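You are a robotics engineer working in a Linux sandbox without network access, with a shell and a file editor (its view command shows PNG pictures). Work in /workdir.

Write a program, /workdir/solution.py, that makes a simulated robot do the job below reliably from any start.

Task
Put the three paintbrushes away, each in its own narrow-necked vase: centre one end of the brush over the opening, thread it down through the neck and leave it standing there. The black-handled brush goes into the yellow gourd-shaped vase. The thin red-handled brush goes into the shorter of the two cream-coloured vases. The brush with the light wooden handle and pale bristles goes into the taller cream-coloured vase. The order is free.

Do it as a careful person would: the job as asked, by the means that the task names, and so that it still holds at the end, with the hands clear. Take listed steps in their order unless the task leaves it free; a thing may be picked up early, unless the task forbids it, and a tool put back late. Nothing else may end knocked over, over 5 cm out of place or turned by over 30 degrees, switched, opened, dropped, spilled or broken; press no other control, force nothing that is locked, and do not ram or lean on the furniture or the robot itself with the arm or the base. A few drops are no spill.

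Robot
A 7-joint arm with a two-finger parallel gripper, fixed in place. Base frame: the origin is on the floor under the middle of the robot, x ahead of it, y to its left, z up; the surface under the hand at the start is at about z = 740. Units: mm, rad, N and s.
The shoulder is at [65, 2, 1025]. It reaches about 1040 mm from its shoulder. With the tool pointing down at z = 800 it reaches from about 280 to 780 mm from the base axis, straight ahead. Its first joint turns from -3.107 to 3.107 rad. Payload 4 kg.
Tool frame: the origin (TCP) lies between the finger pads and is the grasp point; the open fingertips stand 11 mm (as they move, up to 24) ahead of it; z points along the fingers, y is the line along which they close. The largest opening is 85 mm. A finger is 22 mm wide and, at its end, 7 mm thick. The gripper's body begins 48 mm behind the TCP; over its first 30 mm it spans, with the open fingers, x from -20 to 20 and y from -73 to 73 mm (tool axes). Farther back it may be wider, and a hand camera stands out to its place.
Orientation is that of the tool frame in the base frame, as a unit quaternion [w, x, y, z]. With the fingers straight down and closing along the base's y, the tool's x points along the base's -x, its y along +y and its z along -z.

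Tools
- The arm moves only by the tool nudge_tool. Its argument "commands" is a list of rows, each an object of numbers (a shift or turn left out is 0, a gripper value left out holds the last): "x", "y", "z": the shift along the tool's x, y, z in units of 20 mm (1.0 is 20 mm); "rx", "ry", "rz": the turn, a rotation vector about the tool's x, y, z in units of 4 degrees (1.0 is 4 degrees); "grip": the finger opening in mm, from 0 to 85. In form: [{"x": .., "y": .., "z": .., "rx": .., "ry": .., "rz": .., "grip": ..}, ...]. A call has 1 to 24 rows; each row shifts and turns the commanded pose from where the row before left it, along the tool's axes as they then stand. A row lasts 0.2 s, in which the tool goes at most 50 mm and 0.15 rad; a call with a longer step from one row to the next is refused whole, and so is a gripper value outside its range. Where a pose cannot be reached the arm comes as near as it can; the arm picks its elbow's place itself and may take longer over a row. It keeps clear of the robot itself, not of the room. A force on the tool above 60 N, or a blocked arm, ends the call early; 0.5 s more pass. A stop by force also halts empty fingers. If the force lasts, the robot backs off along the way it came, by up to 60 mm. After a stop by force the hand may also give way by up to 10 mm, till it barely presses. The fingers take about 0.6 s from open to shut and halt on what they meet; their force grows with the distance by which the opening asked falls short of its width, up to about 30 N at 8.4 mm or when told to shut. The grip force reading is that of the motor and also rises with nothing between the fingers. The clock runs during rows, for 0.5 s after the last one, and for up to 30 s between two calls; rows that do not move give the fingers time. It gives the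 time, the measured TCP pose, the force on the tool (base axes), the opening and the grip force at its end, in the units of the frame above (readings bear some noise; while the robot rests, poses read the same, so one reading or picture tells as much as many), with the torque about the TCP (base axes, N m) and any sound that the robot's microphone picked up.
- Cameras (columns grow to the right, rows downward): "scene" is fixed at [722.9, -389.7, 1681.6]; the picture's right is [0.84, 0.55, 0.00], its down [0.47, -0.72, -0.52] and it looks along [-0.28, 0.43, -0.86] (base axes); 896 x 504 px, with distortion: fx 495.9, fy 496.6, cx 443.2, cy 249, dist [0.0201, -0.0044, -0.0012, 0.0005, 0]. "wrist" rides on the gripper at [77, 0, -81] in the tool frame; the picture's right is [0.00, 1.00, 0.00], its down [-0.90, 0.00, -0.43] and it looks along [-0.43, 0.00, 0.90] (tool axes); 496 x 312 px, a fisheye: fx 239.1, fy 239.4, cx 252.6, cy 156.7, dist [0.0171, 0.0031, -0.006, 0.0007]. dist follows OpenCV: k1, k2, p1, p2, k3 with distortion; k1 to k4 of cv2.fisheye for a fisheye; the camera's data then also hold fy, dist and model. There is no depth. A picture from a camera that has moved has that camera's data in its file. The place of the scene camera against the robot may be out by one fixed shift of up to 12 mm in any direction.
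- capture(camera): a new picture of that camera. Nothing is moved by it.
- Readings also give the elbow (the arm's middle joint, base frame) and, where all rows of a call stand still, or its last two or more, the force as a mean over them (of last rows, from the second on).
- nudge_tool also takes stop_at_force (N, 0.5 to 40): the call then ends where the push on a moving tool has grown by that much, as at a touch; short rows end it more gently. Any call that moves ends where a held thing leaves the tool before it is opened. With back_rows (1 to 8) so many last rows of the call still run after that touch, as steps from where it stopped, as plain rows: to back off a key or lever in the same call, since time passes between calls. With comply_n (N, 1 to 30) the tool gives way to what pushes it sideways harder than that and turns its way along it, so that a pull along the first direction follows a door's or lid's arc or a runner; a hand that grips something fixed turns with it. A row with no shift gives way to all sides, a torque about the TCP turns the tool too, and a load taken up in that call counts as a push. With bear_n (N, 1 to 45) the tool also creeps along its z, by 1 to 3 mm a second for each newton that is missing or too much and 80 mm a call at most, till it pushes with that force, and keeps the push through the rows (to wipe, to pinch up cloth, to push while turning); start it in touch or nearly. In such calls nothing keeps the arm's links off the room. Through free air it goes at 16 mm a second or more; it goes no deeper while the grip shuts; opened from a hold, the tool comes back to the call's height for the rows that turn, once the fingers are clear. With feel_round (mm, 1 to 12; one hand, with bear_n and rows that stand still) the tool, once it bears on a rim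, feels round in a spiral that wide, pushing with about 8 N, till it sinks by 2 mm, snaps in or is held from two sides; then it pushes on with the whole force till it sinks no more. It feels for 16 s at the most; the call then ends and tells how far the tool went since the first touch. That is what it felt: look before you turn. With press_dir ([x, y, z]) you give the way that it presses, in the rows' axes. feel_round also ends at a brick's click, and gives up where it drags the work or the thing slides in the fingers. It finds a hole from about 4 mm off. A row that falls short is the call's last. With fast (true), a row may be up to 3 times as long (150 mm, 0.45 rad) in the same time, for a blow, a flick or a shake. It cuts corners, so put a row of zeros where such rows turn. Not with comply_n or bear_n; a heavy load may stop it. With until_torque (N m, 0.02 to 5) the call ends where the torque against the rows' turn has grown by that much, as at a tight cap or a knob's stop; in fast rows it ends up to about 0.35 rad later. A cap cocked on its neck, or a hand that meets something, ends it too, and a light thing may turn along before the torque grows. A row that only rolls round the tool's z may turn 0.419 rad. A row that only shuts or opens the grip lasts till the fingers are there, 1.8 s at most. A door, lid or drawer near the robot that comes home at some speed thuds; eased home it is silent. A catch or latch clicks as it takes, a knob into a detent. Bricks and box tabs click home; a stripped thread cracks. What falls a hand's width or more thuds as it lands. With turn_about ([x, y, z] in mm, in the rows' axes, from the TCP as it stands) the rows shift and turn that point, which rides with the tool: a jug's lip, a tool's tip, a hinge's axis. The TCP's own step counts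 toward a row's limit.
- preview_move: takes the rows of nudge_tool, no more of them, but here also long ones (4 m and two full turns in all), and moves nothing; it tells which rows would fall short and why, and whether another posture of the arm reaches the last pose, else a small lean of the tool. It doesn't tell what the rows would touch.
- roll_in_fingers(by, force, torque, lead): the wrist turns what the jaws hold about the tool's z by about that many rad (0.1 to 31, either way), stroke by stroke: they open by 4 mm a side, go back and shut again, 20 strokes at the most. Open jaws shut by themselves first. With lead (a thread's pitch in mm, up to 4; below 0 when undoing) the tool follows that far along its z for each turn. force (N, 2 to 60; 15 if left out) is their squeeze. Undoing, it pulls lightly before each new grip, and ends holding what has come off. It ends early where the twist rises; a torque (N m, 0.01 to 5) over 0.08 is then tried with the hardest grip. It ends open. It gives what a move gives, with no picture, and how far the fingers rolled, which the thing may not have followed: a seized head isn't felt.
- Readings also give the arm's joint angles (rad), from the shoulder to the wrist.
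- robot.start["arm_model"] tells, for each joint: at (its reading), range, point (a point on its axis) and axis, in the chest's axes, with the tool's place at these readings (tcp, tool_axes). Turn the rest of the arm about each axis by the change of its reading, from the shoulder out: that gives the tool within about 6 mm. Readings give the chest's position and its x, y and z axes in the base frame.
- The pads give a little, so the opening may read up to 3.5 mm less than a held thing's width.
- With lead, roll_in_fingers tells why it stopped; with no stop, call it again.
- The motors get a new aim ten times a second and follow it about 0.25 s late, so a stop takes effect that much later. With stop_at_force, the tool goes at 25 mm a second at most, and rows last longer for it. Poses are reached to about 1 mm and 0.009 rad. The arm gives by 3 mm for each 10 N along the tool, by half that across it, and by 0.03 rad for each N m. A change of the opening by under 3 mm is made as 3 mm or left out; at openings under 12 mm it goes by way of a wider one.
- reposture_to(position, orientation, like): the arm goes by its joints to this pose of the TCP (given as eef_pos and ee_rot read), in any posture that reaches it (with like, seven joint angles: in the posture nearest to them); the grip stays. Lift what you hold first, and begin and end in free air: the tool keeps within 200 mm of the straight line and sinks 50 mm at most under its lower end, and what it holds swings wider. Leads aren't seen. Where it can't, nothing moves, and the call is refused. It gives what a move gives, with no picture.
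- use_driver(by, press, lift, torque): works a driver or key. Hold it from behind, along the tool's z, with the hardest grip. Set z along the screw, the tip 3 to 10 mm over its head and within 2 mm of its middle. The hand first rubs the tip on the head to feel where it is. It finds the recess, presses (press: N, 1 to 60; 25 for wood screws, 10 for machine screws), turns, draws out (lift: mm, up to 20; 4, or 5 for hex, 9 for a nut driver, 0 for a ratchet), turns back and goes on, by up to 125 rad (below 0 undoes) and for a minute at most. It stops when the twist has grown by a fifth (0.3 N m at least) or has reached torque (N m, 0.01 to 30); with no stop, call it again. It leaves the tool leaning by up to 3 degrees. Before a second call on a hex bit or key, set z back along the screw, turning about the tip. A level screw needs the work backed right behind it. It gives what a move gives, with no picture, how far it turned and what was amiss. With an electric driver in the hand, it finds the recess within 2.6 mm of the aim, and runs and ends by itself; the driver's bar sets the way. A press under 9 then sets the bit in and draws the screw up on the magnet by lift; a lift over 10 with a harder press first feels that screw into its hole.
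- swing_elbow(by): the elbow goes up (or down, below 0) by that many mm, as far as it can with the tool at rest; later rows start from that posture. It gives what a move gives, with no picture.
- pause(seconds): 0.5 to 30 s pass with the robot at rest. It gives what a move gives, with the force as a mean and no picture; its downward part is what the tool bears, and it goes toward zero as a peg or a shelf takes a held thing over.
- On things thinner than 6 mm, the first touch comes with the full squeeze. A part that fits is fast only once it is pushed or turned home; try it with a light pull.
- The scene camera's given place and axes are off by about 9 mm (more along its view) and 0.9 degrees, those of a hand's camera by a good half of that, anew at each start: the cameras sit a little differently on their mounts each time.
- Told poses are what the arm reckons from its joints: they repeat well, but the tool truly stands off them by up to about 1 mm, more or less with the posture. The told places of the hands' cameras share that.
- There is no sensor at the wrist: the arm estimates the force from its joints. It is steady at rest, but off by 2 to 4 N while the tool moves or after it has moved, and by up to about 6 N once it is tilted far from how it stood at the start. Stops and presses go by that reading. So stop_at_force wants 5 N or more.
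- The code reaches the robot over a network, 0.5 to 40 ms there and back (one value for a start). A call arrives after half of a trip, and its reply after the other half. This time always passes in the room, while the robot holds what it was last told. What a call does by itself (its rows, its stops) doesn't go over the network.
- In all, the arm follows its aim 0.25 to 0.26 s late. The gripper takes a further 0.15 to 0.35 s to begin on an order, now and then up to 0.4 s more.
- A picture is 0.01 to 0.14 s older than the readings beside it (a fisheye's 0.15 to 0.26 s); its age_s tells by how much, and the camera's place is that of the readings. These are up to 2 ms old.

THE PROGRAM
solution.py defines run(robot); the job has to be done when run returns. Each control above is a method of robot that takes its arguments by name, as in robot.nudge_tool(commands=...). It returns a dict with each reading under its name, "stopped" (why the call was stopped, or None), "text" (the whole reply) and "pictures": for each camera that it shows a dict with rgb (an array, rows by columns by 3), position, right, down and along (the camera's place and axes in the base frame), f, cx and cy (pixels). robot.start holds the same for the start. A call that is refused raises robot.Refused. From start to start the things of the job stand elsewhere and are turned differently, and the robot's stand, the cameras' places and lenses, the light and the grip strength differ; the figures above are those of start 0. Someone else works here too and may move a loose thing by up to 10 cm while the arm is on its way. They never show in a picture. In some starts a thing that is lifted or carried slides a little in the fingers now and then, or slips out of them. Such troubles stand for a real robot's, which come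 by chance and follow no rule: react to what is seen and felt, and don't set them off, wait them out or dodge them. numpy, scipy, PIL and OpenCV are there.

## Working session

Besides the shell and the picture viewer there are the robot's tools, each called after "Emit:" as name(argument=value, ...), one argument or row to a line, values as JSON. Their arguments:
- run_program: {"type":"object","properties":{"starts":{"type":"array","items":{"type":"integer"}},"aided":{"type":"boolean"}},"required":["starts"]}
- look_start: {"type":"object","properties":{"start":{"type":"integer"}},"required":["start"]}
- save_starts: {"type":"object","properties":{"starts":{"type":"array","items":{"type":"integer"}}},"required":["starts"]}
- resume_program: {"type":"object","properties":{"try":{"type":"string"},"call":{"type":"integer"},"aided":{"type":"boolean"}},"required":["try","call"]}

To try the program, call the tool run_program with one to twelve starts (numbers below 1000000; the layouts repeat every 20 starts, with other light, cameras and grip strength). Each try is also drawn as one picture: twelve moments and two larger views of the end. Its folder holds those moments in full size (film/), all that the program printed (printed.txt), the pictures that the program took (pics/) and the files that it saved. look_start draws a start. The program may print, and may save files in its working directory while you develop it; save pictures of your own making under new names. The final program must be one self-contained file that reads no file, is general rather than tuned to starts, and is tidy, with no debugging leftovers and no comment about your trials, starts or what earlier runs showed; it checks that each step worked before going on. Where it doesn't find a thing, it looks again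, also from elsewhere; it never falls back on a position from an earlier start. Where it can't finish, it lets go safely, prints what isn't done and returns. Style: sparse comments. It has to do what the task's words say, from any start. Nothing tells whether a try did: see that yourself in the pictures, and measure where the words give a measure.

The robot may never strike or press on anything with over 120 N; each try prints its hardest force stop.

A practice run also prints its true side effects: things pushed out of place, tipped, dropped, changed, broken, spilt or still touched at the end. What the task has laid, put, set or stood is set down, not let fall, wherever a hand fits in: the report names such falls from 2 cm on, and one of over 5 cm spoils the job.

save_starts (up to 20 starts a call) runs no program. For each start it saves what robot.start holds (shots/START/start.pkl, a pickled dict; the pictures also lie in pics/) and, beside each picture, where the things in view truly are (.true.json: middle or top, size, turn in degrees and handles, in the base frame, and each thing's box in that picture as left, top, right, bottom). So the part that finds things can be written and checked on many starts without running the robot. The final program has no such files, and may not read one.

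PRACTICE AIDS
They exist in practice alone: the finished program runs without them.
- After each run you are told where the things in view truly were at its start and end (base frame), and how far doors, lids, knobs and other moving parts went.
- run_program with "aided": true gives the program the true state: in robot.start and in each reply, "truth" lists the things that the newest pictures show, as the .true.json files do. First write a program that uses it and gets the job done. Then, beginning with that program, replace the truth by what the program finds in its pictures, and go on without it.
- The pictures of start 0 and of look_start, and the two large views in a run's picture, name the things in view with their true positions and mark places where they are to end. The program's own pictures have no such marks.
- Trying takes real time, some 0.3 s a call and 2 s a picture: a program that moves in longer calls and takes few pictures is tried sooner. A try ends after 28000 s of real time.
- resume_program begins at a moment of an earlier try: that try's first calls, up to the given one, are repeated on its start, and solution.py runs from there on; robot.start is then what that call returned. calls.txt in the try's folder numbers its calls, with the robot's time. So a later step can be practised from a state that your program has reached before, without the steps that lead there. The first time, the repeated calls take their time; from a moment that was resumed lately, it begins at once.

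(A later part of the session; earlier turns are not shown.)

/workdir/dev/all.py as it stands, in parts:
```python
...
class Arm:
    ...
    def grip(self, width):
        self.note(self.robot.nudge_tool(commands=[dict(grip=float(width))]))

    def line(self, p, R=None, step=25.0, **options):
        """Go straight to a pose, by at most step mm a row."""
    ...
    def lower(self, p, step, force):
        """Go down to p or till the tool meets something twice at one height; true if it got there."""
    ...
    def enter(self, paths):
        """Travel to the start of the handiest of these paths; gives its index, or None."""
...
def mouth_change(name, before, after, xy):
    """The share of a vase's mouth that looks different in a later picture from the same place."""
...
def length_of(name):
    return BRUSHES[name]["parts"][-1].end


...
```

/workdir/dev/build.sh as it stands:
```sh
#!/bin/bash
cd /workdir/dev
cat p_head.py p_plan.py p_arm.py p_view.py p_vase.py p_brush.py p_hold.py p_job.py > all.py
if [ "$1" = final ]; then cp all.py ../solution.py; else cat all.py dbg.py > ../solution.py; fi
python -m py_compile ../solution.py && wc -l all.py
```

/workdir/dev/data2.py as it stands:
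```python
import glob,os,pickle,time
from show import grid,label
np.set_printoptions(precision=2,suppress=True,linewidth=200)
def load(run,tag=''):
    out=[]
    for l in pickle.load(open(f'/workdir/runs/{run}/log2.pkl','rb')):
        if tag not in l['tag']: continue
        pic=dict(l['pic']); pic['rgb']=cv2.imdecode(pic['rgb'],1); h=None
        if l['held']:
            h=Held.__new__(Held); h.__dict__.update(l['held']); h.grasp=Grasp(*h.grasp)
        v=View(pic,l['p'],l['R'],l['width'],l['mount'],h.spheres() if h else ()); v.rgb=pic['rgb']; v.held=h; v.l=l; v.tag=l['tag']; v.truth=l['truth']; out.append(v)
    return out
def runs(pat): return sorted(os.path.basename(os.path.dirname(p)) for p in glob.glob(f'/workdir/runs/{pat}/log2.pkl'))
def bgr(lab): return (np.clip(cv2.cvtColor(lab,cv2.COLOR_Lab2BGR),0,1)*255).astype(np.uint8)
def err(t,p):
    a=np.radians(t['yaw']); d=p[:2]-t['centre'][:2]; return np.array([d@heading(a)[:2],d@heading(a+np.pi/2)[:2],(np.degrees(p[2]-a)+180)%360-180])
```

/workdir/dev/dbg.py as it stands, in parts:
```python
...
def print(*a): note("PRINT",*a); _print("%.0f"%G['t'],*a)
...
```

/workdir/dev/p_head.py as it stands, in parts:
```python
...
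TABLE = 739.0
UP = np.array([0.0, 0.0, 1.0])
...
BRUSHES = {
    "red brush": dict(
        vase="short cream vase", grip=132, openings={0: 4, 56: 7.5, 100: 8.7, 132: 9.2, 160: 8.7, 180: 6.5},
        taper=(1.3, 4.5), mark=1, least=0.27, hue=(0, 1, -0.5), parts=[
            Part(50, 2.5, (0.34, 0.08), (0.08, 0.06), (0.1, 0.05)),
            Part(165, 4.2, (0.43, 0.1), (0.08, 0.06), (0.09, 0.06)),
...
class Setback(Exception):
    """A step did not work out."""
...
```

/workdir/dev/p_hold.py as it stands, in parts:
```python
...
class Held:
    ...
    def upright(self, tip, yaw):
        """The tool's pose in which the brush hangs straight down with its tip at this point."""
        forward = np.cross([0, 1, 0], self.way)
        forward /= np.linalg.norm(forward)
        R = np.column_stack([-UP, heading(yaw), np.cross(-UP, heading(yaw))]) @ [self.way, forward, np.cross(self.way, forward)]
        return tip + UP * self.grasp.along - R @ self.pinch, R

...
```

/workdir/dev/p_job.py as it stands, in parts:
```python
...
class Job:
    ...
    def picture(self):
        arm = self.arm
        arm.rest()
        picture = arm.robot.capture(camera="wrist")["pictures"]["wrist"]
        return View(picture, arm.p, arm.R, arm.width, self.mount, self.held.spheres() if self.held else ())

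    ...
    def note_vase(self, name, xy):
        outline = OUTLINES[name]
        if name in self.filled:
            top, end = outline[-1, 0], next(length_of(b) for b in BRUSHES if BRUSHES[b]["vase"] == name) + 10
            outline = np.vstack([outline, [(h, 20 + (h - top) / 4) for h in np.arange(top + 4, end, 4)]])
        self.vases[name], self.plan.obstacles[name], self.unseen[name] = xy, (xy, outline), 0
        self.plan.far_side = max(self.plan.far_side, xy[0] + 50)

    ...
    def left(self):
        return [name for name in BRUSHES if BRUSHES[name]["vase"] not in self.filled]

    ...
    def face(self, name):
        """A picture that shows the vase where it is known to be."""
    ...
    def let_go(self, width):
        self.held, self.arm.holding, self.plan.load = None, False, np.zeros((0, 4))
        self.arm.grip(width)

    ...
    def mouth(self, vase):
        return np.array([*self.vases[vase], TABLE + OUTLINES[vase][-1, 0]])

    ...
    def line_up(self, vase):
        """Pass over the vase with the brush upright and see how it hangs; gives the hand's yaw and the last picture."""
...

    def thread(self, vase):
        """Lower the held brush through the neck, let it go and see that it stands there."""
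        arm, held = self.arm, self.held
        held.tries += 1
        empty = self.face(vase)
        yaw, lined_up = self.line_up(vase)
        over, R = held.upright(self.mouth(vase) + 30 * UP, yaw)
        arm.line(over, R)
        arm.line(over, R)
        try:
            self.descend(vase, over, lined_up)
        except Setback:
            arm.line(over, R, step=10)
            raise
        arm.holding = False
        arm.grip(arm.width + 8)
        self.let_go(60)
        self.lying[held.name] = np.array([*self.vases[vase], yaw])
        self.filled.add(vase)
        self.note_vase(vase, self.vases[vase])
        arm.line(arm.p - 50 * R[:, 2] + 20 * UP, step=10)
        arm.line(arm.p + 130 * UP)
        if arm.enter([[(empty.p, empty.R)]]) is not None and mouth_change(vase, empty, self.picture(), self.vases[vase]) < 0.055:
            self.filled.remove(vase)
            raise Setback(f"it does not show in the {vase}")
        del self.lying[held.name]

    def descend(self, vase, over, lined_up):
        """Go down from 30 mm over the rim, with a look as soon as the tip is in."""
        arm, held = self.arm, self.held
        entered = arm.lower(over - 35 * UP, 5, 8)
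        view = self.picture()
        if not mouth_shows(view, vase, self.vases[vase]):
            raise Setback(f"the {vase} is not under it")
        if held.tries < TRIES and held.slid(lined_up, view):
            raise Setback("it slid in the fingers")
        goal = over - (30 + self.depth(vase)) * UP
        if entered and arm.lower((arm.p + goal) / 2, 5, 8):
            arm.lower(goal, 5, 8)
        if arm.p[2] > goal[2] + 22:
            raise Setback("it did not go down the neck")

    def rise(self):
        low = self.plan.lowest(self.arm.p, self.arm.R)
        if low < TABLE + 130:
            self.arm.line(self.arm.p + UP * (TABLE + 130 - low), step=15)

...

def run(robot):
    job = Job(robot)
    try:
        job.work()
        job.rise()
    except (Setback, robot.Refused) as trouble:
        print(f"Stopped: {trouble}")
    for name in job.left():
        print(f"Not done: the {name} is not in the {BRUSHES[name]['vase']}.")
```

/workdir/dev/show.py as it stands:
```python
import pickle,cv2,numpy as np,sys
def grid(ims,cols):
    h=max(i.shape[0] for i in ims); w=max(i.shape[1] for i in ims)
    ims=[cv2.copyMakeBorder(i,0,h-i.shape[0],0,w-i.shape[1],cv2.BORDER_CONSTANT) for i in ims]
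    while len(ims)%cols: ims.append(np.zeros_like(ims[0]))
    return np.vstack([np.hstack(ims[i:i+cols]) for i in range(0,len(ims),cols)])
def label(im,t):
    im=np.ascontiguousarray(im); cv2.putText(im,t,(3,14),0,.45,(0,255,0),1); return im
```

```bash
cd /workdir/dev && cat > y9.py <<'E'
exec(open('all.py').read()); exec(open('data2.py').read())
import re
P=[]
for run in runs('01*'):
    for l in pickle.load(open(f'/workdir/runs/{run}/log2.pkl','rb')):
        h=l['held']
        if h:
            c=l['p']+l['R']@(h['pinch']+h['way']*(h['grasp'][0]-length_of(h['name'])*.6))
            P.append((l['tag'].split('/')[-3:],c))
for key in ('face','lay_down','line_up'):
    c=np.array([c for t,c in P if key in t or (key=='face' and t[0]=='face')])
    if len(c): print(key,len(c),'x',np.percentile(c[:,0],[0,5,15,50,95,100]),'y',np.percentile(c[:,1],[0,5,15,50,95,100]),'z',np.median(c[:,2]))
print(set(tuple(t) for t,c in P))
# slip times
for f in sorted(glob.glob('/workdir/runs/0[01][0-9]*/notes.txt')):
    t0=None
    for l in open(f):
        if ' shut ' in l or 'picked' in l and t0 is None: t0=float(l.split()[0])
        if 'held thing left' in l: pos=re.search(r'\[(.*?)\]',l)[1]
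        if 'slipped out' in l and t0: print(f.split('/')[3],l.split()[2],'%.1f'%(float(l.split()[0])-t0),pos); pos=''
E
python y9.py
```

```text
face 125 x [312.05 390.71 402.89 513.4  663.56 712.4 ] y [-97.88 -85.77 -33.08 148.89 369.44 405.98] z 1045.9885302648736
lay_down 52 x [396.82 446.75 473.02 482.88 515.25 533.31] y [  3.56  20.06 117.41 296.8  354.8  372.71] z 1067.2991738076144
line_up 504 x [387.52 435.46 490.96 601.46 699.6  713.46] y [-272.55 -192.69 -136.17   86.77  279.89  344.59] z 1040.0916955169116
{('face', 'inspect', 'look'), ('work', 'put_away', 'pick'), ('lay_down', 'inspect', 'look'), ('put_away', 'thread', 'descend'), ('put_away', 'thread', 'line_up')}Traceback (most recent call last):
  File "/workdir/dev/y9.py", line 18, in <module>
    if ' shut ' in l or 'picked' in l and t0 is None: t0=float(l.split()[0])
                                                         ~~~~~^^^^^^^^^^^^^^
ValueError: could not convert string to float: 'shut'
```

```bash
cd /workdir/dev && cat > y10.py <<'E'
import glob,re
for f in sorted(glob.glob('/workdir/runs/0[01][0-9]*/notes.txt')):
    t0=None;pos=''
    for l in open(f):
        try: t=float(l.split()[0])
        except: continue
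        if re.search(r'\d shut \d',l) or 'stopped in row' in l and 'force on the tool' in l: t0=t
        if 'held thing left' in l: pos=(re.search(r'\[(.*?)\]',l) or ['',''])[1]
        if 'slipped out' in l and t0: print(f.split('/')[3],l.split()[2],'%.1f'%(t-t0),pos); pos=''
E
python y10.py; grep -l "moved .*vase" ../runs/*/notes.txt; grep -B6 -A8 "moved tall cream vase \[707" ../runs/*/notes.txt | cut -c1-180; cat ../runs/008_start38/notes.txt | grep -A3 -B3 "slipped" | cut -c1-200 | tail -12
```

```text
006_start2 red 5.9 641.2, -188.5, 909.2
006_start3 black 6.0 468.3, -19.8, 912.8
007_start26 red 12.6 439.9, 342.6, 787.6
008_start35 wooden 136.1 462.4, 475.3, 789.8
008_start35 wooden 174.2 449.0, 505.7, 864.3
008_start35 wooden 207.0 450.5, 502.8, 942.7
008_start35 wooden 5.7 420.3, 510.8, 933.0
008_start36 black 166.6 439.1, 7.4, 1108.9
008_start36 black 5.7 502.2, 359.9, 954.6
008_start36 black 5.1 472.1, 252.3, 889.1
008_start36 black 200.4 430.1, -21.4, 1108.1
008_start38 wooden 6.0 327.1, 411.5, 948.8
010_start45 wooden 5.3 423.1, 570.6, 875.8
010_start45 wooden 45.4 424.8, 567.2, 788.6
010_start49 black 4.3 366.3, -60.8, 785.6
010_start49 black 6.1 456.6, -59.6, 805.0
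010_start50 black 6.1 467.9, 460.2, 954.5
010_start50 wooden 8.4 463.7, 488.3, 955.5
010_start50 wooden 4.9 458.8, 494.1, 789.8
012_start55 wooden 2.6 529.0, 402.8, 786.3
013_start65 wooden 3.0 424.1, 572.0, 930.1
013_start66 red 3.1 667.3, -58.1, 954.1
013_start66 red 9.2 467.9, -13.6, 1092.9
013_start67 wooden 2.3 468.4, 462.0, 883.6
013_start70 black 2.3 351.9, 217.8, 882.2
013_start73 black 1.1 
013_start74 red 8.3 437.1, 276.9, 1073.8
../runs/006_start2/notes.txt
../runs/006_start3/notes.txt
../runs/007_start21/notes.txt
../runs/008_start36/notes.txt
../runs/007_start21/notes.txt- 144.0 moved short cream vase [386.0, -158.0, 797.0] [384.0, -165.0, 797.0] 90.0 0
../runs/007_start21/notes.txt- 144.0 lower True [ 0.3 -0.5  0.4]
../runs/007_start21/notes.txt- 146.4 moved red brush [391.0, -111.0, 820.0] [360.0, -88.0, 744.0] -137.0 72
../runs/007_start21/notes.txt- 146.4 vase short cream vase [ 384.4 -145.6] [ 0.4 19.4]
../runs/007_start21/notes.txt- 149.8 end red brush [-24.  77. -53.] 72
../runs/007_start21/notes.txt- 149.8 ===== wooden brush
../runs/007_start21/notes.txt: 157.9 moved tall cream vase [707.0, 274.0, 815.0] [792.0, 236.0, 815.0] -144.0 0
../runs/007_start21/notes.txt- 157.9 hover wooden brush (120.0, 1, -25) [ 0.8  1.1 -0.1  0.5 -0.4  1.4  1.5]
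../runs/007_start21/notes.txt- 158.9 find wooden brush (461, 461) 0.72 [ 0.  -0.   0.1] next 0.31
../runs/007_start21/notes.txt- 166.7 stop stopped in row 12: the force on the tool changed by as much as was asked; the commanded pose now lies on the r [477.2, 589.1, 765.2] [-1.3
../runs/007_start21/notes.txt- 168.4 find wooden brush (461, 461) 0.62 [ 1.3 -2.7  1.7] next 0.20
../runs/007_start21/notes.txt- 173.0 picked wooden brush 11.1
../runs/007_start21/notes.txt- 181.6 lower True [ 0.   0.4 -0. ]
../runs/007_start21/notes.txt- 184.4 laid {'red brush': array([488.3,  42.3,   0.8]), 'wooden brush': array([560. , 290. ,   2.1]), 'black brush': array([454.5, 183.6,   0. ])}
../runs/007_start21/notes.txt- 190.2 hover wooden brush (158, 1, 22) [0.9 0.8 0.1 1.1 0.3 1.3 1.2]
 249.8 hover wooden brush (158, 1, 22) [ 0.2  0.6 -1.3  1.9  1.   0.9  2.3]
 258.0 stop stopped in row 13: the force on the tool changed by as much as was asked; the commanded pose now lies on the r [325.7, 412.1, 764.6] [-1.7, -0.4, 0.5]
 264.0 stop stopped in row 7: the held thing left the tool; the commanded pose is now the measured one [327.1, 411.5, 948.8] [-0.8, -1.2, -1.1]
 264.0 PRINT wooden brush: it slipped out of the fingers
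 265.4 moved wooden brush [189.0, 483.0, 458.0] [161.0, 538.0, 6.0] 105.0 178
 273.2 find wooden brush (461, 461) 0.16 [  47.2 -194.1 -106.7] next 0.16
 273.2 CHEAT wooden brush
```

```bash
cd /workdir/dev && python - <<'E'
def sub(f,a,b):
    s=open(f).read(); assert s.count(a)==1,(f,a,s.count(a)); open(f,'w').write(s.replace(a,b))
s=open('p_job.py').read()
a=s.index("    def thread(self, vase):"); b=s.index("    def descend(")
s=s[:a]+'''    def thread(self, vase):
        """Lower the held brush through the neck, let it go and see that it stands there."""
        arm, name = self.arm, self.held.name
        self.held.tries += 1
        empty = self.face(vase)
        try:
            self.insert(vase)
        except Setback as setback:
            if arm.holding:
                raise
            print(f"{name}: {setback}")
        arm.holding = False
        arm.grip(arm.width + 8)
        self.let_go(60)
        self.lying[name] = np.array([*arm.p[:2], 0])
        self.filled.add(vase)
        self.note_vase(vase, self.vases[vase])
        arm.line(arm.p - 50 * arm.R[:, 2] + 20 * UP, step=10)
        arm.line(arm.p + 130 * UP)
        after = self.face(vase) if arm.enter([[(empty.p, empty.R)]]) is None else self.picture()
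        if mouth_change(vase, empty, after, self.vases[vase]) < 0.055:
            self.filled.remove(vase)
            raise Setback(f"it does not show in the {vase}")
        del self.lying[name]

    def insert(self, vase):
        """Centre the tip over the mouth and go down; come up again if that fails."""
        yaw, lined_up = self.line_up(vase)
        over, R = self.held.upright(self.mouth(vase) + 30 * UP, yaw)
        for _ in range(2):
            self.arm.line(over, R)
        try:
            self.descend(vase, over, lined_up)
        except Setback:
            if self.arm.holding:
                self.arm.line(over, R, step=10)
            raise

'''+s[b:]
a=s.index("def run(robot):")
s=s[:a].rstrip('\n')+'''

    def finish(self):
        """Set down what is still held, right under the hand, and draw the hand back."""
        if self.held:
            self.arm.holding = False
            self.arm.lower(np.append(self.arm.p[:2], TABLE + 26), 5, 8)
            self.let_go(self.arm.width + 14)
        self.rise()


def run(robot):
    job = Job(robot)
    for step in (job.work, job.finish):
        try:
            step()
        except (Setback, robot.Refused) as trouble:
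            print(f"Stopped: {trouble}")
    for name in job.left():
        print(f"Not done: the {name} is not in the {BRUSHES[name]['vase']}.")
'''
open('p_job.py','w').write(s)
sub('p_job.py','''        after = self.face(vase) if arm.enter([[(empty.p, empty.R)]]) is None else self.picture()
        if mouth_change(vase, empty, after, self.vases[vase]) < 0.055:
''','''        if arm.enter([[(empty.p, empty.R)]]) is None:
            print(f"{name}: the {vase} could not be looked at again")
        elif mouth_change(vase, empty, self.picture(), self.vases[vase]) < 0.055:
''')
open('build.sh','w').write('''#!/bin/bash
cd /workdir/dev
cat p_head.py p_plan.py p_arm.py p_view.py p_vase.py p_brush.py p_hold.py p_job.py > all.py
if [ "$1" = final ]; then grep -v '\\.dbg' all.py > ../solution.py; else cat all.py dbg.py > ../solution.py; fi
python -m py_compile ../solution.py && wc -l all.py
''')
E
./build.sh; grep -n "dbg" all.py
```

```text
1131 all.py
512:    mouth_shows.dbg = contrast.max()
521:    mouth_change.dbg = now - xy, vase_match(after, name, now)
711:        self.dbg = score.max(), way, sample(open_to_view, tip + np.array([[-1, 0], [1, 0]])).min()
```

Emit:
run_program(
  starts=[75,76,77,78,79,80,81,82,83,84,85,86],
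  aided=true,
)

```text
start 75: the program ran to its end; ended at 291 s after 184 calls; force stops 0; side effects: none; picture: runs/014_start75/film.png
truly, at the start (base frame, mm): black engobe brush middle [402.0, 173.0, 746.0], turned -105.0 degrees; gourd vase middle [633.0, 133.0, 815.0], turned 79.0 degrees; slatted pine stand middle [2027.0, -815.0, 617.0], turned -90.0 degrees; art brush middle [469.0, -75.0, 744.0], turned 0.0 degrees; bone-dry bud vase middle [556.0, 13.0, 797.0], turned -126.0 degrees; slip brush middle [468.0, 457.0, 746.0], turned 110.0 degrees; oatmeal glazed vase middle [534.0, 210.0, 815.0], turned -89.0 degrees
truly, at the end (base frame, mm): black engobe brush middle [632.0, 138.0, 840.0], turned 104.0 degrees; gourd vase middle [633.0, 133.0, 815.0], turned 79.0 degrees; slatted pine stand middle [2027.0, -815.0, 617.0], turned -90.0 degrees; art brush middle [556.0, 25.0, 858.0], turned 85.0 degrees; bone-dry bud vase middle [556.0, 13.0, 797.0], turned -126.0 degrees; slip brush middle [528.0, 217.0, 846.0], turned 142.0 degrees; oatmeal glazed vase middle [534.0, 210.0, 815.0], turned -89.0 degrees; wire scoring tool middle [623.0, 409.0, 746.0], turned -86.0 degrees

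start 76: the program ran to its end; ended at 242 s after 162 calls; force stops 0; side effects: none; picture: runs/014_start76/film.png
truly, at the start (base frame, mm): black engobe brush middle [440.0, 281.0, 746.0], turned -116.0 degrees; gourd vase middle [494.0, -68.0, 815.0], turned 65.0 degrees; slatted pine stand middle [2027.0, -865.0, 617.0], turned -90.0 degrees; art brush middle [357.0, -170.0, 744.0], turned 76.0 degrees; bone-dry bud vase middle [625.0, 45.0, 797.0], turned 152.0 degrees; slip brush middle [557.0, 311.0, 746.0], turned -78.0 degrees; oatmeal glazed vase middle [488.0, 129.0, 815.0], turned 10.0 degrees
truly, at the end (base frame, mm): black engobe brush middle [492.0, -63.0, 840.0], turned 106.0 degrees; gourd vase middle [494.0, -68.0, 815.0], turned 65.0 degrees; slatted pine stand middle [2027.0, -865.0, 617.0], turned -90.0 degrees; art brush middle [623.0, 33.0, 858.0], turned -101.0 degrees; bone-dry bud vase middle [625.0, 45.0, 797.0], turned 152.0 degrees; slip brush middle [482.0, 137.0, 846.0], turned 122.0 degrees; oatmeal glazed vase middle [488.0, 129.0, 815.0], turned 10.0 degrees

start 77: the program ran to its end; ended at 271 s after 170 calls; force stops 0; side effects: none; picture: runs/014_start77/film.png
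truly, at the start (base frame, mm): black engobe brush middle [351.0, 131.0, 746.0], turned 97.0 degrees; gourd vase middle [598.0, 130.0, 815.0], turned -15.0 degrees; slatted pine stand middle [2027.0, -815.0, 617.0], turned -90.0 degrees; art brush middle [600.0, -2.0, 744.0], turned 171.0 degrees; bone-dry bud vase middle [640.0, -174.0, 797.0], turned 159.0 degrees; slip brush middle [454.0, 377.0, 746.0], turned -92.0 degrees; oatmeal glazed vase middle [597.0, 267.0, 815.0], turned 65.0 degrees
truly, at the end (base frame, mm): black engobe brush middle [597.0, 125.0, 840.0], turned -97.0 degrees; gourd vase middle [598.0, 130.0, 815.0], turned -15.0 degrees; art brush middle [649.0, -171.0, 859.0], turned 21.0 degrees; bone-dry bud vase middle [640.0, -174.0, 797.0], turned 159.0 degrees; slip brush middle [590.0, 274.0, 846.0], turned 135.0 degrees; oatmeal glazed vase middle [597.0, 267.0, 815.0], turned 65.0 degrees; wire scoring tool middle [623.0, 409.0, 746.0], turned -86.0 degrees

start 78: the program ran to its end; ended at 269 s after 188 calls; force stops 0; side effects: none; picture: runs/014_start78/film.png
truly, at the start (base frame, mm): black engobe brush middle [344.0, 112.0, 746.0], turned 137.0 degrees; gourd vase middle [619.0, 3.0, 815.0], turned 132.0 degrees; slatted pine stand middle [1977.0, -865.0, 617.0], turned -90.0 degrees; art brush middle [444.0, -74.0, 744.0], turned -17.0 degrees; bone-dry bud vase middle [406.0, -218.0, 797.0], turned -78.0 degrees; slip brush middle [359.0, 463.0, 746.0], turned -122.0 degrees; oatmeal glazed vase middle [523.0, 141.0, 815.0], turned 115.0 degrees
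truly, at the end (base frame, mm): black engobe brush middle [618.0, -2.0, 840.0], turned -110.0 degrees; gourd vase middle [619.0, 3.0, 815.0], turned 132.0 degrees; slatted pine stand middle [1977.0, -865.0, 617.0], turned -90.0 degrees; art brush middle [412.0, -208.0, 858.0], turned 54.0 degrees; bone-dry bud vase middle [406.0, -218.0, 797.0], turned -78.0 degrees; slip brush middle [523.0, 131.0, 846.0], turned -100.0 degrees; oatmeal glazed vase middle [523.0, 141.0, 815.0], turned 115.0 degrees
164 black brush: it slid in the fingers

start 79: the program ran to its end; ended at 264 s after 162 calls; force stops 0; side effects: none; picture: runs/014_start79/film.png
truly, at the start (base frame, mm): black engobe brush middle [470.0, 48.0, 746.0], turned -131.0 degrees; gourd vase middle [456.0, 225.0, 815.0], turned 0.0 degrees; slatted pine stand middle [2027.0, -815.0, 617.0], turned -90.0 degrees; art brush middle [357.0, 92.0, 744.0], turned 98.0 degrees; bone-dry bud vase middle [537.0, -156.0, 797.0], turned 21.0 degrees; slip brush middle [375.0, 495.0, 746.0], turned -111.0 degrees; oatmeal glazed vase middle [703.0, 251.0, 815.0], turned 67.0 degrees
truly, at the end (base frame, mm): black engobe brush middle [453.0, 229.0, 840.0], turned 145.0 degrees; gourd vase middle [456.0, 225.0, 815.0], turned 0.0 degrees; slatted pine stand middle [2027.0, -815.0, 617.0], turned -90.0 degrees; art brush middle [540.0, -145.0, 858.0], turned 75.0 degrees; bone-dry bud vase middle [537.0, -156.0, 797.0], turned 21.0 degrees; slip brush middle [709.0, 249.0, 847.0], turned -37.0 degrees; oatmeal glazed vase middle [703.0, 251.0, 815.0], turned 67.0 degrees; wire scoring tool middle [623.0, 409.0, 746.0], turned -86.0 degrees

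start 80: the program ran to its end; ended at 504 s after 323 calls; force stops 0; side effects: none; picture: runs/014_start80/film.png
truly, at the start (base frame, mm): black engobe brush middle [479.0, 369.0, 746.0], turned 70.0 degrees; gourd vase middle [633.0, 104.0, 815.0], turned -32.0 degrees; slatted pine stand middle [2077.0, -815.0, 617.0], turned -90.0 degrees; art brush middle [693.0, -97.0, 744.0], turned 43.0 degrees; bone-dry bud vase middle [528.0, -152.0, 797.0], turned 154.0 degrees; slip brush middle [566.0, 394.0, 746.0], turned 85.0 degrees; oatmeal glazed vase middle [663.0, 259.0, 815.0], turned 86.0 degrees
truly, at the end (base frame, mm): black engobe brush middle [636.0, 106.0, 840.0], turned 28.0 degrees; gourd vase middle [633.0, 104.0, 815.0], turned -32.0 degrees; art brush middle [525.0, -141.0, 858.0], turned 105.0 degrees; bone-dry bud vase middle [528.0, -152.0, 797.0], turned 154.0 degrees; slip brush middle [665.0, 269.0, 846.0], turned 76.0 degrees; oatmeal glazed vase middle [663.0, 259.0, 815.0], turned 86.0 degrees
55 red brush: the fingers met something above the table
88 red brush: the fingers did not shut on it
117 red brush: it slipped out of the fingers
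430 black brush: it slipped out of the fingers

start 81: the program ran to its end; ended at 324 s after 218 calls; force stops 0; side effects: none; picture: runs/014_start81/film.png
truly, at the start (base frame, mm): black engobe brush middle [455.0, 180.0, 746.0], turned 3.0 degrees; gourd vase middle [705.0, -5.0, 815.0], turned -154.0 degrees; slatted pine stand middle [2027.0, -815.0, 617.0], turned -90.0 degrees; art brush middle [488.0, 40.0, 744.0], turned 45.0 degrees; bone-dry bud vase middle [388.0, -152.0, 797.0], turned 88.0 degrees; slip brush middle [486.0, 576.0, 746.0], turned 127.0 degrees; oatmeal glazed vase middle [707.0, 274.0, 815.0], turned -145.0 degrees
truly, at the end (base frame, mm): black engobe brush middle [701.0, -1.0, 841.0], turned 129.0 degrees; gourd vase middle [705.0, -5.0, 815.0], turned -154.0 degrees; slatted pine stand middle [2027.0, -815.0, 617.0], turned -90.0 degrees; art brush middle [394.0, -142.0, 858.0], turned 55.0 degrees; bone-dry bud vase middle [388.0, -152.0, 797.0], turned 88.0 degrees; slip brush middle [706.0, 285.0, 847.0], turned 108.0 degrees; oatmeal glazed vase middle [707.0, 274.0, 815.0], turned -145.0 degrees; wire scoring tool middle [623.0, 409.0, 746.0], turned -86.0 degrees; wooden spoon middle [662.0, 550.0, 747.0], turned -89.0 degrees; large clay slab middle [778.0, 455.0, 756.0], turned -85.0 degrees

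start 82: the program ran to its end; ended at 326 s after 205 calls; force stops 0; side effects: none; picture: runs/014_start82/film.png
truly, at the start (base frame, mm): black engobe brush middle [473.0, 279.0, 746.0], turned -168.0 degrees; gourd vase middle [566.0, 181.0, 815.0], turned -46.0 degrees; slatted pine stand middle [2027.0, -865.0, 617.0], turned -90.0 degrees; art brush middle [341.0, -98.0, 744.0], turned -86.0 degrees; bone-dry bud vase middle [642.0, -209.0, 797.0], turned 121.0 degrees; slip brush middle [496.0, 449.0, 746.0], turned -128.0 degrees; oatmeal glazed vase middle [518.0, 66.0, 815.0], turned 172.0 degrees
truly, at the end (base frame, mm): black engobe brush middle [568.0, 177.0, 840.0], turned -56.0 degrees; gourd vase middle [566.0, 181.0, 815.0], turned -46.0 degrees; slatted pine stand middle [2027.0, -865.0, 617.0], turned -90.0 degrees; art brush middle [636.0, -218.0, 858.0], turned -123.0 degrees; bone-dry bud vase middle [642.0, -209.0, 797.0], turned 121.0 degrees; slip brush middle [515.0, 57.0, 846.0], turned -112.0 degrees; oatmeal glazed vase middle [518.0, 66.0, 815.0], turned 172.0 degrees; slip jar middle [879.0, -17.0, 806.0], turned -92.0 degrees; smooth glass jar middle [1010.0, -187.0, 803.0], turned -106.0 degrees
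63 black brush: the fingers did not shut on it
104 black brush: the fingers did not shut on it

start 83: the program ran to its end; ended at 286 s after 187 calls; force stops 0; side effects: none; picture: runs/014_start83/film.png
truly, at the start (base frame, mm): black engobe brush middle [424.0, 97.0, 746.0], turned 166.0 degrees; gourd vase middle [633.0, 26.0, 815.0], turned 32.0 degrees; slatted pine stand middle [1977.0, -815.0, 617.0], turned -90.0 degrees; art brush middle [428.0, -67.0, 744.0], turned -70.0 degrees; bone-dry bud vase middle [613.0, -174.0, 797.0], turned 134.0 degrees; slip brush middle [453.0, 272.0, 746.0], turned 124.0 degrees; oatmeal glazed vase middle [590.0, 195.0, 815.0], turned 152.0 degrees
truly, at the end (base frame, mm): black engobe brush middle [629.0, 23.0, 840.0], turned -126.0 degrees; gourd vase middle [633.0, 26.0, 815.0], turned 32.0 degrees; slatted pine stand middle [1977.0, -815.0, 617.0], turned -90.0 degrees; art brush middle [613.0, -162.0, 858.0], turned 96.0 degrees; bone-dry bud vase middle [613.0, -174.0, 797.0], turned 134.0 degrees; slip brush middle [584.0, 199.0, 846.0], turned 153.0 degrees; oatmeal glazed vase middle [590.0, 195.0, 815.0], turned 152.0 degrees; slip jar middle [829.0, 33.0, 806.0], turned -92.0 degrees

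start 84: the program ran to its end; ended at 386 s after 248 calls; force stops 0; side effects: none; picture: runs/014_start84/film.png
truly, at the start (base frame, mm): black engobe brush middle [467.0, 80.0, 746.0], turned -90.0 degrees; gourd vase middle [562.0, 54.0, 815.0], turned 19.0 degrees; slatted pine stand middle [2027.0, -815.0, 617.0], turned -90.0 degrees; art brush middle [509.0, -72.0, 744.0], turned -12.0 degrees; bone-dry bud vase middle [691.0, -124.0, 798.0], turned -156.0 degrees; slip brush middle [461.0, 355.0, 746.0], turned -29.0 degrees; oatmeal glazed vase middle [692.0, 193.0, 815.0], turned -55.0 degrees
truly, at the end (base frame, mm): black engobe brush middle [563.0, 50.0, 840.0], turned -86.0 degrees; gourd vase middle [562.0, 54.0, 815.0], turned 19.0 degrees; slatted pine stand middle [2027.0, -815.0, 617.0], turned -90.0 degrees; art brush middle [687.0, -136.0, 858.0], turned -111.0 degrees; bone-dry bud vase middle [691.0, -124.0, 798.0], turned -156.0 degrees; slip brush middle [685.0, 200.0, 846.0], turned 131.0 degrees; oatmeal glazed vase middle [692.0, 193.0, 815.0], turned -55.0 degrees; wire scoring tool middle [623.0, 409.0, 746.0], turned -86.0 degrees; large clay slab middle [778.0, 455.0, 756.0], turned -85.0 degrees; wooden spoon middle [662.0, 550.0, 747.0], turned -89.0 degrees; small clay block middle [861.0, 462.0, 761.0], turned -98.0 degrees; plywood work board middle [812.0, 535.0, 744.0], turned -88.0 degrees; clay knob middle [858.0, 550.0, 762.0], turned -90.0 degrees
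128 black brush: the fingers did not shut on it
276 wooden brush: it slipped out of the fingers
311 wooden brush: it slipped out of the fingers

start 85: the program ran to its end; ended at 506 s after 330 calls; force stops 0; side effects: slip brush on the floor; picture: runs/014_start85/film.png
truly, at the start (base frame, mm): black engobe brush middle [497.0, 166.0, 746.0], turned -124.0 degrees; gourd vase middle [657.0, 80.0, 815.0], turned 145.0 degrees; slatted pine stand middle [2027.0, -765.0, 617.0], turned -90.0 degrees; art brush middle [514.0, -28.0, 744.0], turned 57.0 degrees; bone-dry bud vase middle [700.0, -134.0, 798.0], turned -171.0 degrees; slip brush middle [483.0, 554.0, 746.0], turned 163.0 degrees; oatmeal glazed vase middle [598.0, 323.0, 815.0], turned -99.0 degrees
truly, at the end (base frame, mm): black engobe brush middle [660.0, 75.0, 840.0], turned -62.0 degrees; gourd vase middle [657.0, 80.0, 815.0], turned 144.0 degrees; art brush middle [691.0, -142.0, 859.0], turned -135.0 degrees; bone-dry bud vase middle [700.0, -134.0, 798.0], turned -171.0 degrees; oatmeal glazed vase middle [598.0, 323.0, 815.0], turned -99.0 degrees
72 red brush: the fingers did not shut on it
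107 red brush: it slipped out of the fingers
318 wooden brush: it slipped out of the fingers
365 wooden brush: it slipped out of the fingers
374 wooden brush: it does not show in the tall cream vase
506 Not done: the wooden brush is not in the tall cream vase.

start 86: the program ran to its end; ended at 331 s after 208 calls; force stops 0; side effects: none; picture: runs/014_start86/film.png
truly, at the start (base frame, mm): black engobe brush middle [612.0, 45.0, 746.0], turned 171.0 degrees; gourd vase middle [613.0, 163.0, 815.0], turned 13.0 degrees; slatted pine stand middle [2027.0, -815.0, 617.0], turned -90.0 degrees; art brush middle [644.0, -63.0, 744.0], turned 10.0 degrees; bone-dry bud vase middle [474.0, -178.0, 797.0], turned -160.0 degrees; slip brush middle [537.0, 581.0, 746.0], turned -70.0 degrees; oatmeal glazed vase middle [650.0, 270.0, 815.0], turned -90.0 degrees
truly, at the end (base frame, mm): black engobe brush middle [613.0, 158.0, 840.0], turned -94.0 degrees; gourd vase middle [613.0, 163.0, 815.0], turned 13.0 degrees; slatted pine stand middle [2027.0, -815.0, 617.0], turned -90.0 degrees; art brush middle [476.0, -167.0, 855.0], turned 83.0 degrees; bone-dry bud vase middle [474.0, -178.0, 797.0], turned -160.0 degrees; slip brush middle [657.0, 263.0, 846.0], turned -48.0 degrees; oatmeal glazed vase middle [650.0, 270.0, 815.0], turned -90.0 degrees; wire scoring tool middle [623.0, 409.0, 746.0], turned -86.0 degrees; wooden spoon middle [662.0, 550.0, 747.0], turned -89.0 degrees; large clay slab middle [778.0, 455.0, 756.0], turned -85.0 degrees; small clay block middle [861.0, 462.0, 761.0], turned -98.0 degrees; plywood work board middle [812.0, 535.0, 744.0], turned -88.0 degrees; clay lid middle [782.0, 605.0, 756.0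], turned -90.0 degrees; clay knob middle [858.0, 550.0, 762.0], turned -90.0 degrees
61 red brush: the fingers did not shut on it
```

```bash
cd /workdir/runs && sed -n '/===== wooden/,$p' 014_start85/notes.txt | cut -c1-200 | head -60; grep MISF 014*/notes.txt | grep -v start85; sed -n '/===== red/,/end red/p' 014_start80/notes.txt | cut -c1-170 | head -32
```

```text
 291.4 ===== wooden brush
 295.7 find wooden brush (461, 461) 0.86 [ 0.7  2.6 -1. ] next 0.32
 302.1 hover wooden brush (158, 1, 22) [1.2 1.  0.1 0.7 0.3 1.5 1.6]
 308.9 lower True [-0.7 -0.1 -1.1]
 315.4 moved wooden brush [483.0, 554.0, 746.0] [482.0, 551.0, 746.0] 163.0 2
 315.4 shut 18.1
 317.7 stop stopped in row 4: the held thing left the tool; the commanded pose is now the measured one [423.4, 571.1, 854.7] [0.0, 2.4, 0.6]
 317.7 PRINT wooden brush: it slipped out of the fingers
 325.0 find wooden brush (461, 461) 0.85 [ 0.   2.2 -1. ] next 0.33
 329.3 find wooden brush (461, 461) 0.83 [ 0.3  2.2 -0.7] next 0.31
 336.1 find wooden brush (461, 461) 0.86 [ 0.2  1.9 -0.9] next 0.28
 341.8 hover wooden brush (158, 1, 22) [1.2 1.  0.1 0.7 0.3 1.5 1.6]
 348.6 lower True [ 0.3  0.1 -0.5]
 353.5 stop stopped in row 13: the force on the tool changed by as much as was asked; the commanded pose now lies on the r [423.8, 570.8, 764.7] [0.1, 0.8, 2.4]
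 355.6 shut 18.1
 358.6 picked wooden brush 18.1
 362.5 vase tall cream vase [598.7 324. ] [0.7 1. ]
 364.8 stop the held thing left the tool; the commanded pose is now the measured one [405.1, 365.3, 1090.6] [0.1, 0.5, -1.0]
 364.8 PRINT wooden brush: it slipped out of the fingers
 367.2 vase tall cream vase [598.7 324. ] [0.7 1. ]
 374.3 change tall cream vase 0.00 (array([0.1, 0.1]), np.float64(0.5769646167988446))
 374.3 PRINT wooden brush: it does not show in the tall cream vase
 378.4 find wooden brush (461, 461) 0.25 [ 141.  -187.6  -13.4] next 0.23
 381.5 find wooden brush (461, 461) 0.25 [ 186.9 -231.5  -77.6] next 0.25
 385.2 find wooden brush (461, 461) 0.25 [ 186.6 -231.2  -77.3] next 0.25
 420.1 find wooden brush (641, 1081) 0.31 [ 610.8  -61.1 -103. ] next 0.26
 444.9 find wooden brush (641, 1081) 0.35 [ 610.2  -61.  -103.1] next 0.32
 444.9 end wooden brush [-554.  147. -809.] 178
 444.9 ===== wooden brush
 479.3 find wooden brush (641, 1081) 0.31 [ 610.8  -61.2 -103. ] next 0.27
 505.7 find wooden brush (641, 1081) 0.35 [ 610.2  -60.1 -103.4] next 0.33
 505.7 end wooden brush [-554.  147. -809.] 178
 505.7 PRINT Not done: the wooden brush is not in the tall cream vase.
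  32.5 ===== red brush
  41.0 find red brush (461, 461) 0.76 [-0.   1.6 -0.7] next 0.45
  43.6 hover red brush (135.0, -1, 12) [-0.2  0.8  0.1  0.9 -0.2  1.3 -2.1]
  50.6 moved red brush [693.0, -97.0, 744.0] [753.0, -64.0, 745.0] 41.0 0
  50.6 lower True [-0.3  0.2  0.1]
  54.6 stop stopped in row 8: the force on the tool changed by as much as was asked; the commanded pose now lies on the ro [710.3, -81.5, 770.3] [0.0, -0.3, 2.8]
  54.6 PRINT red brush: the fingers met something above the table
  61.5 find red brush (461, 461) 0.63 [-0.9  1.2 -1.1] next 0.48
  65.4 find red brush (461, 461) 0.72 [-0.4  1.3 -0.9] next 0.47
  70.1 find red brush (461, 461) 0.74 [-1.   1.1 -1.1] next 0.44
  73.3 hover red brush (112.5, -1, 25) [-0.3  0.8  0.   1.  -0.4  1.1 -2. ]
  80.3 lower True [-0.1  0.4 -0.7]
  85.1 stop stopped in row 13: the force on the tool changed by as much as was asked; the commanded pose now lies on the r [748.9, -67.2, 766.1] [1.7, 2.3, 0.3]
  87.1 shut 8.0
  88.2 PRINT red brush: the fingers did not shut on it
  96.7 find red brush (461, 461) 0.71 [-0.1 -0.2 -0.7] next 0.50
 100.9 hover red brush (112.5, -1, 25) [-0.2  0.8  0.1  1.  -0.5  1.1 -2. ]
 107.4 lower True [-0.2  0.4  0.4]
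 112.3 stop stopped in row 12: the force on the tool changed by as much as was asked; the commanded pose now lies on the r [749.0, -66.6, 765.9] [-0.2, 1.4, 0.8]
 114.4 shut 8.0
 116.7 stop stopped in row 4: the held thing left the tool; the commanded pose is now the measured one [748.8, -65.9, 876.4] [-0.6, 1.8, -1.5]
 116.7 PRINT red brush: it slipped out of the fingers
 124.9 find red brush (461, 461) 0.69 [ 0.8 -1.1 -0.3] next 0.48
 128.9 find red brush (461, 461) 0.71 [ 0.5 -1.  -0.3] next 0.46
 132.5 find red brush (461, 461) 0.72 [ 0.8  1.  -1.4] next 0.45
 137.9 hover red brush (112.5, -1, 12) [-0.1  0.9  0.1  0.7 -0.3  1.4 -2.2]
 144.4 lower True [-0.1  0.1 -0.3]
 149.1 stop stopped in row 13: the force on the tool changed by as much as was asked; the commanded pose now lies on the r [746.8, -70.1, 764.9] [-0.7, 2.5, 1.6]
 150.9 shut 8.4
 154.1 picked red brush 8.4
 166.1 lower True [ 0.7 -0.6  1. ]
 168.9 laid {'wooden brush': array([565.8, 394.8,   1.5]), 'black brush': array([478.3, 369.8,   1.2]), 'red brush': array([500. ,  80. ,   1.6])}
```

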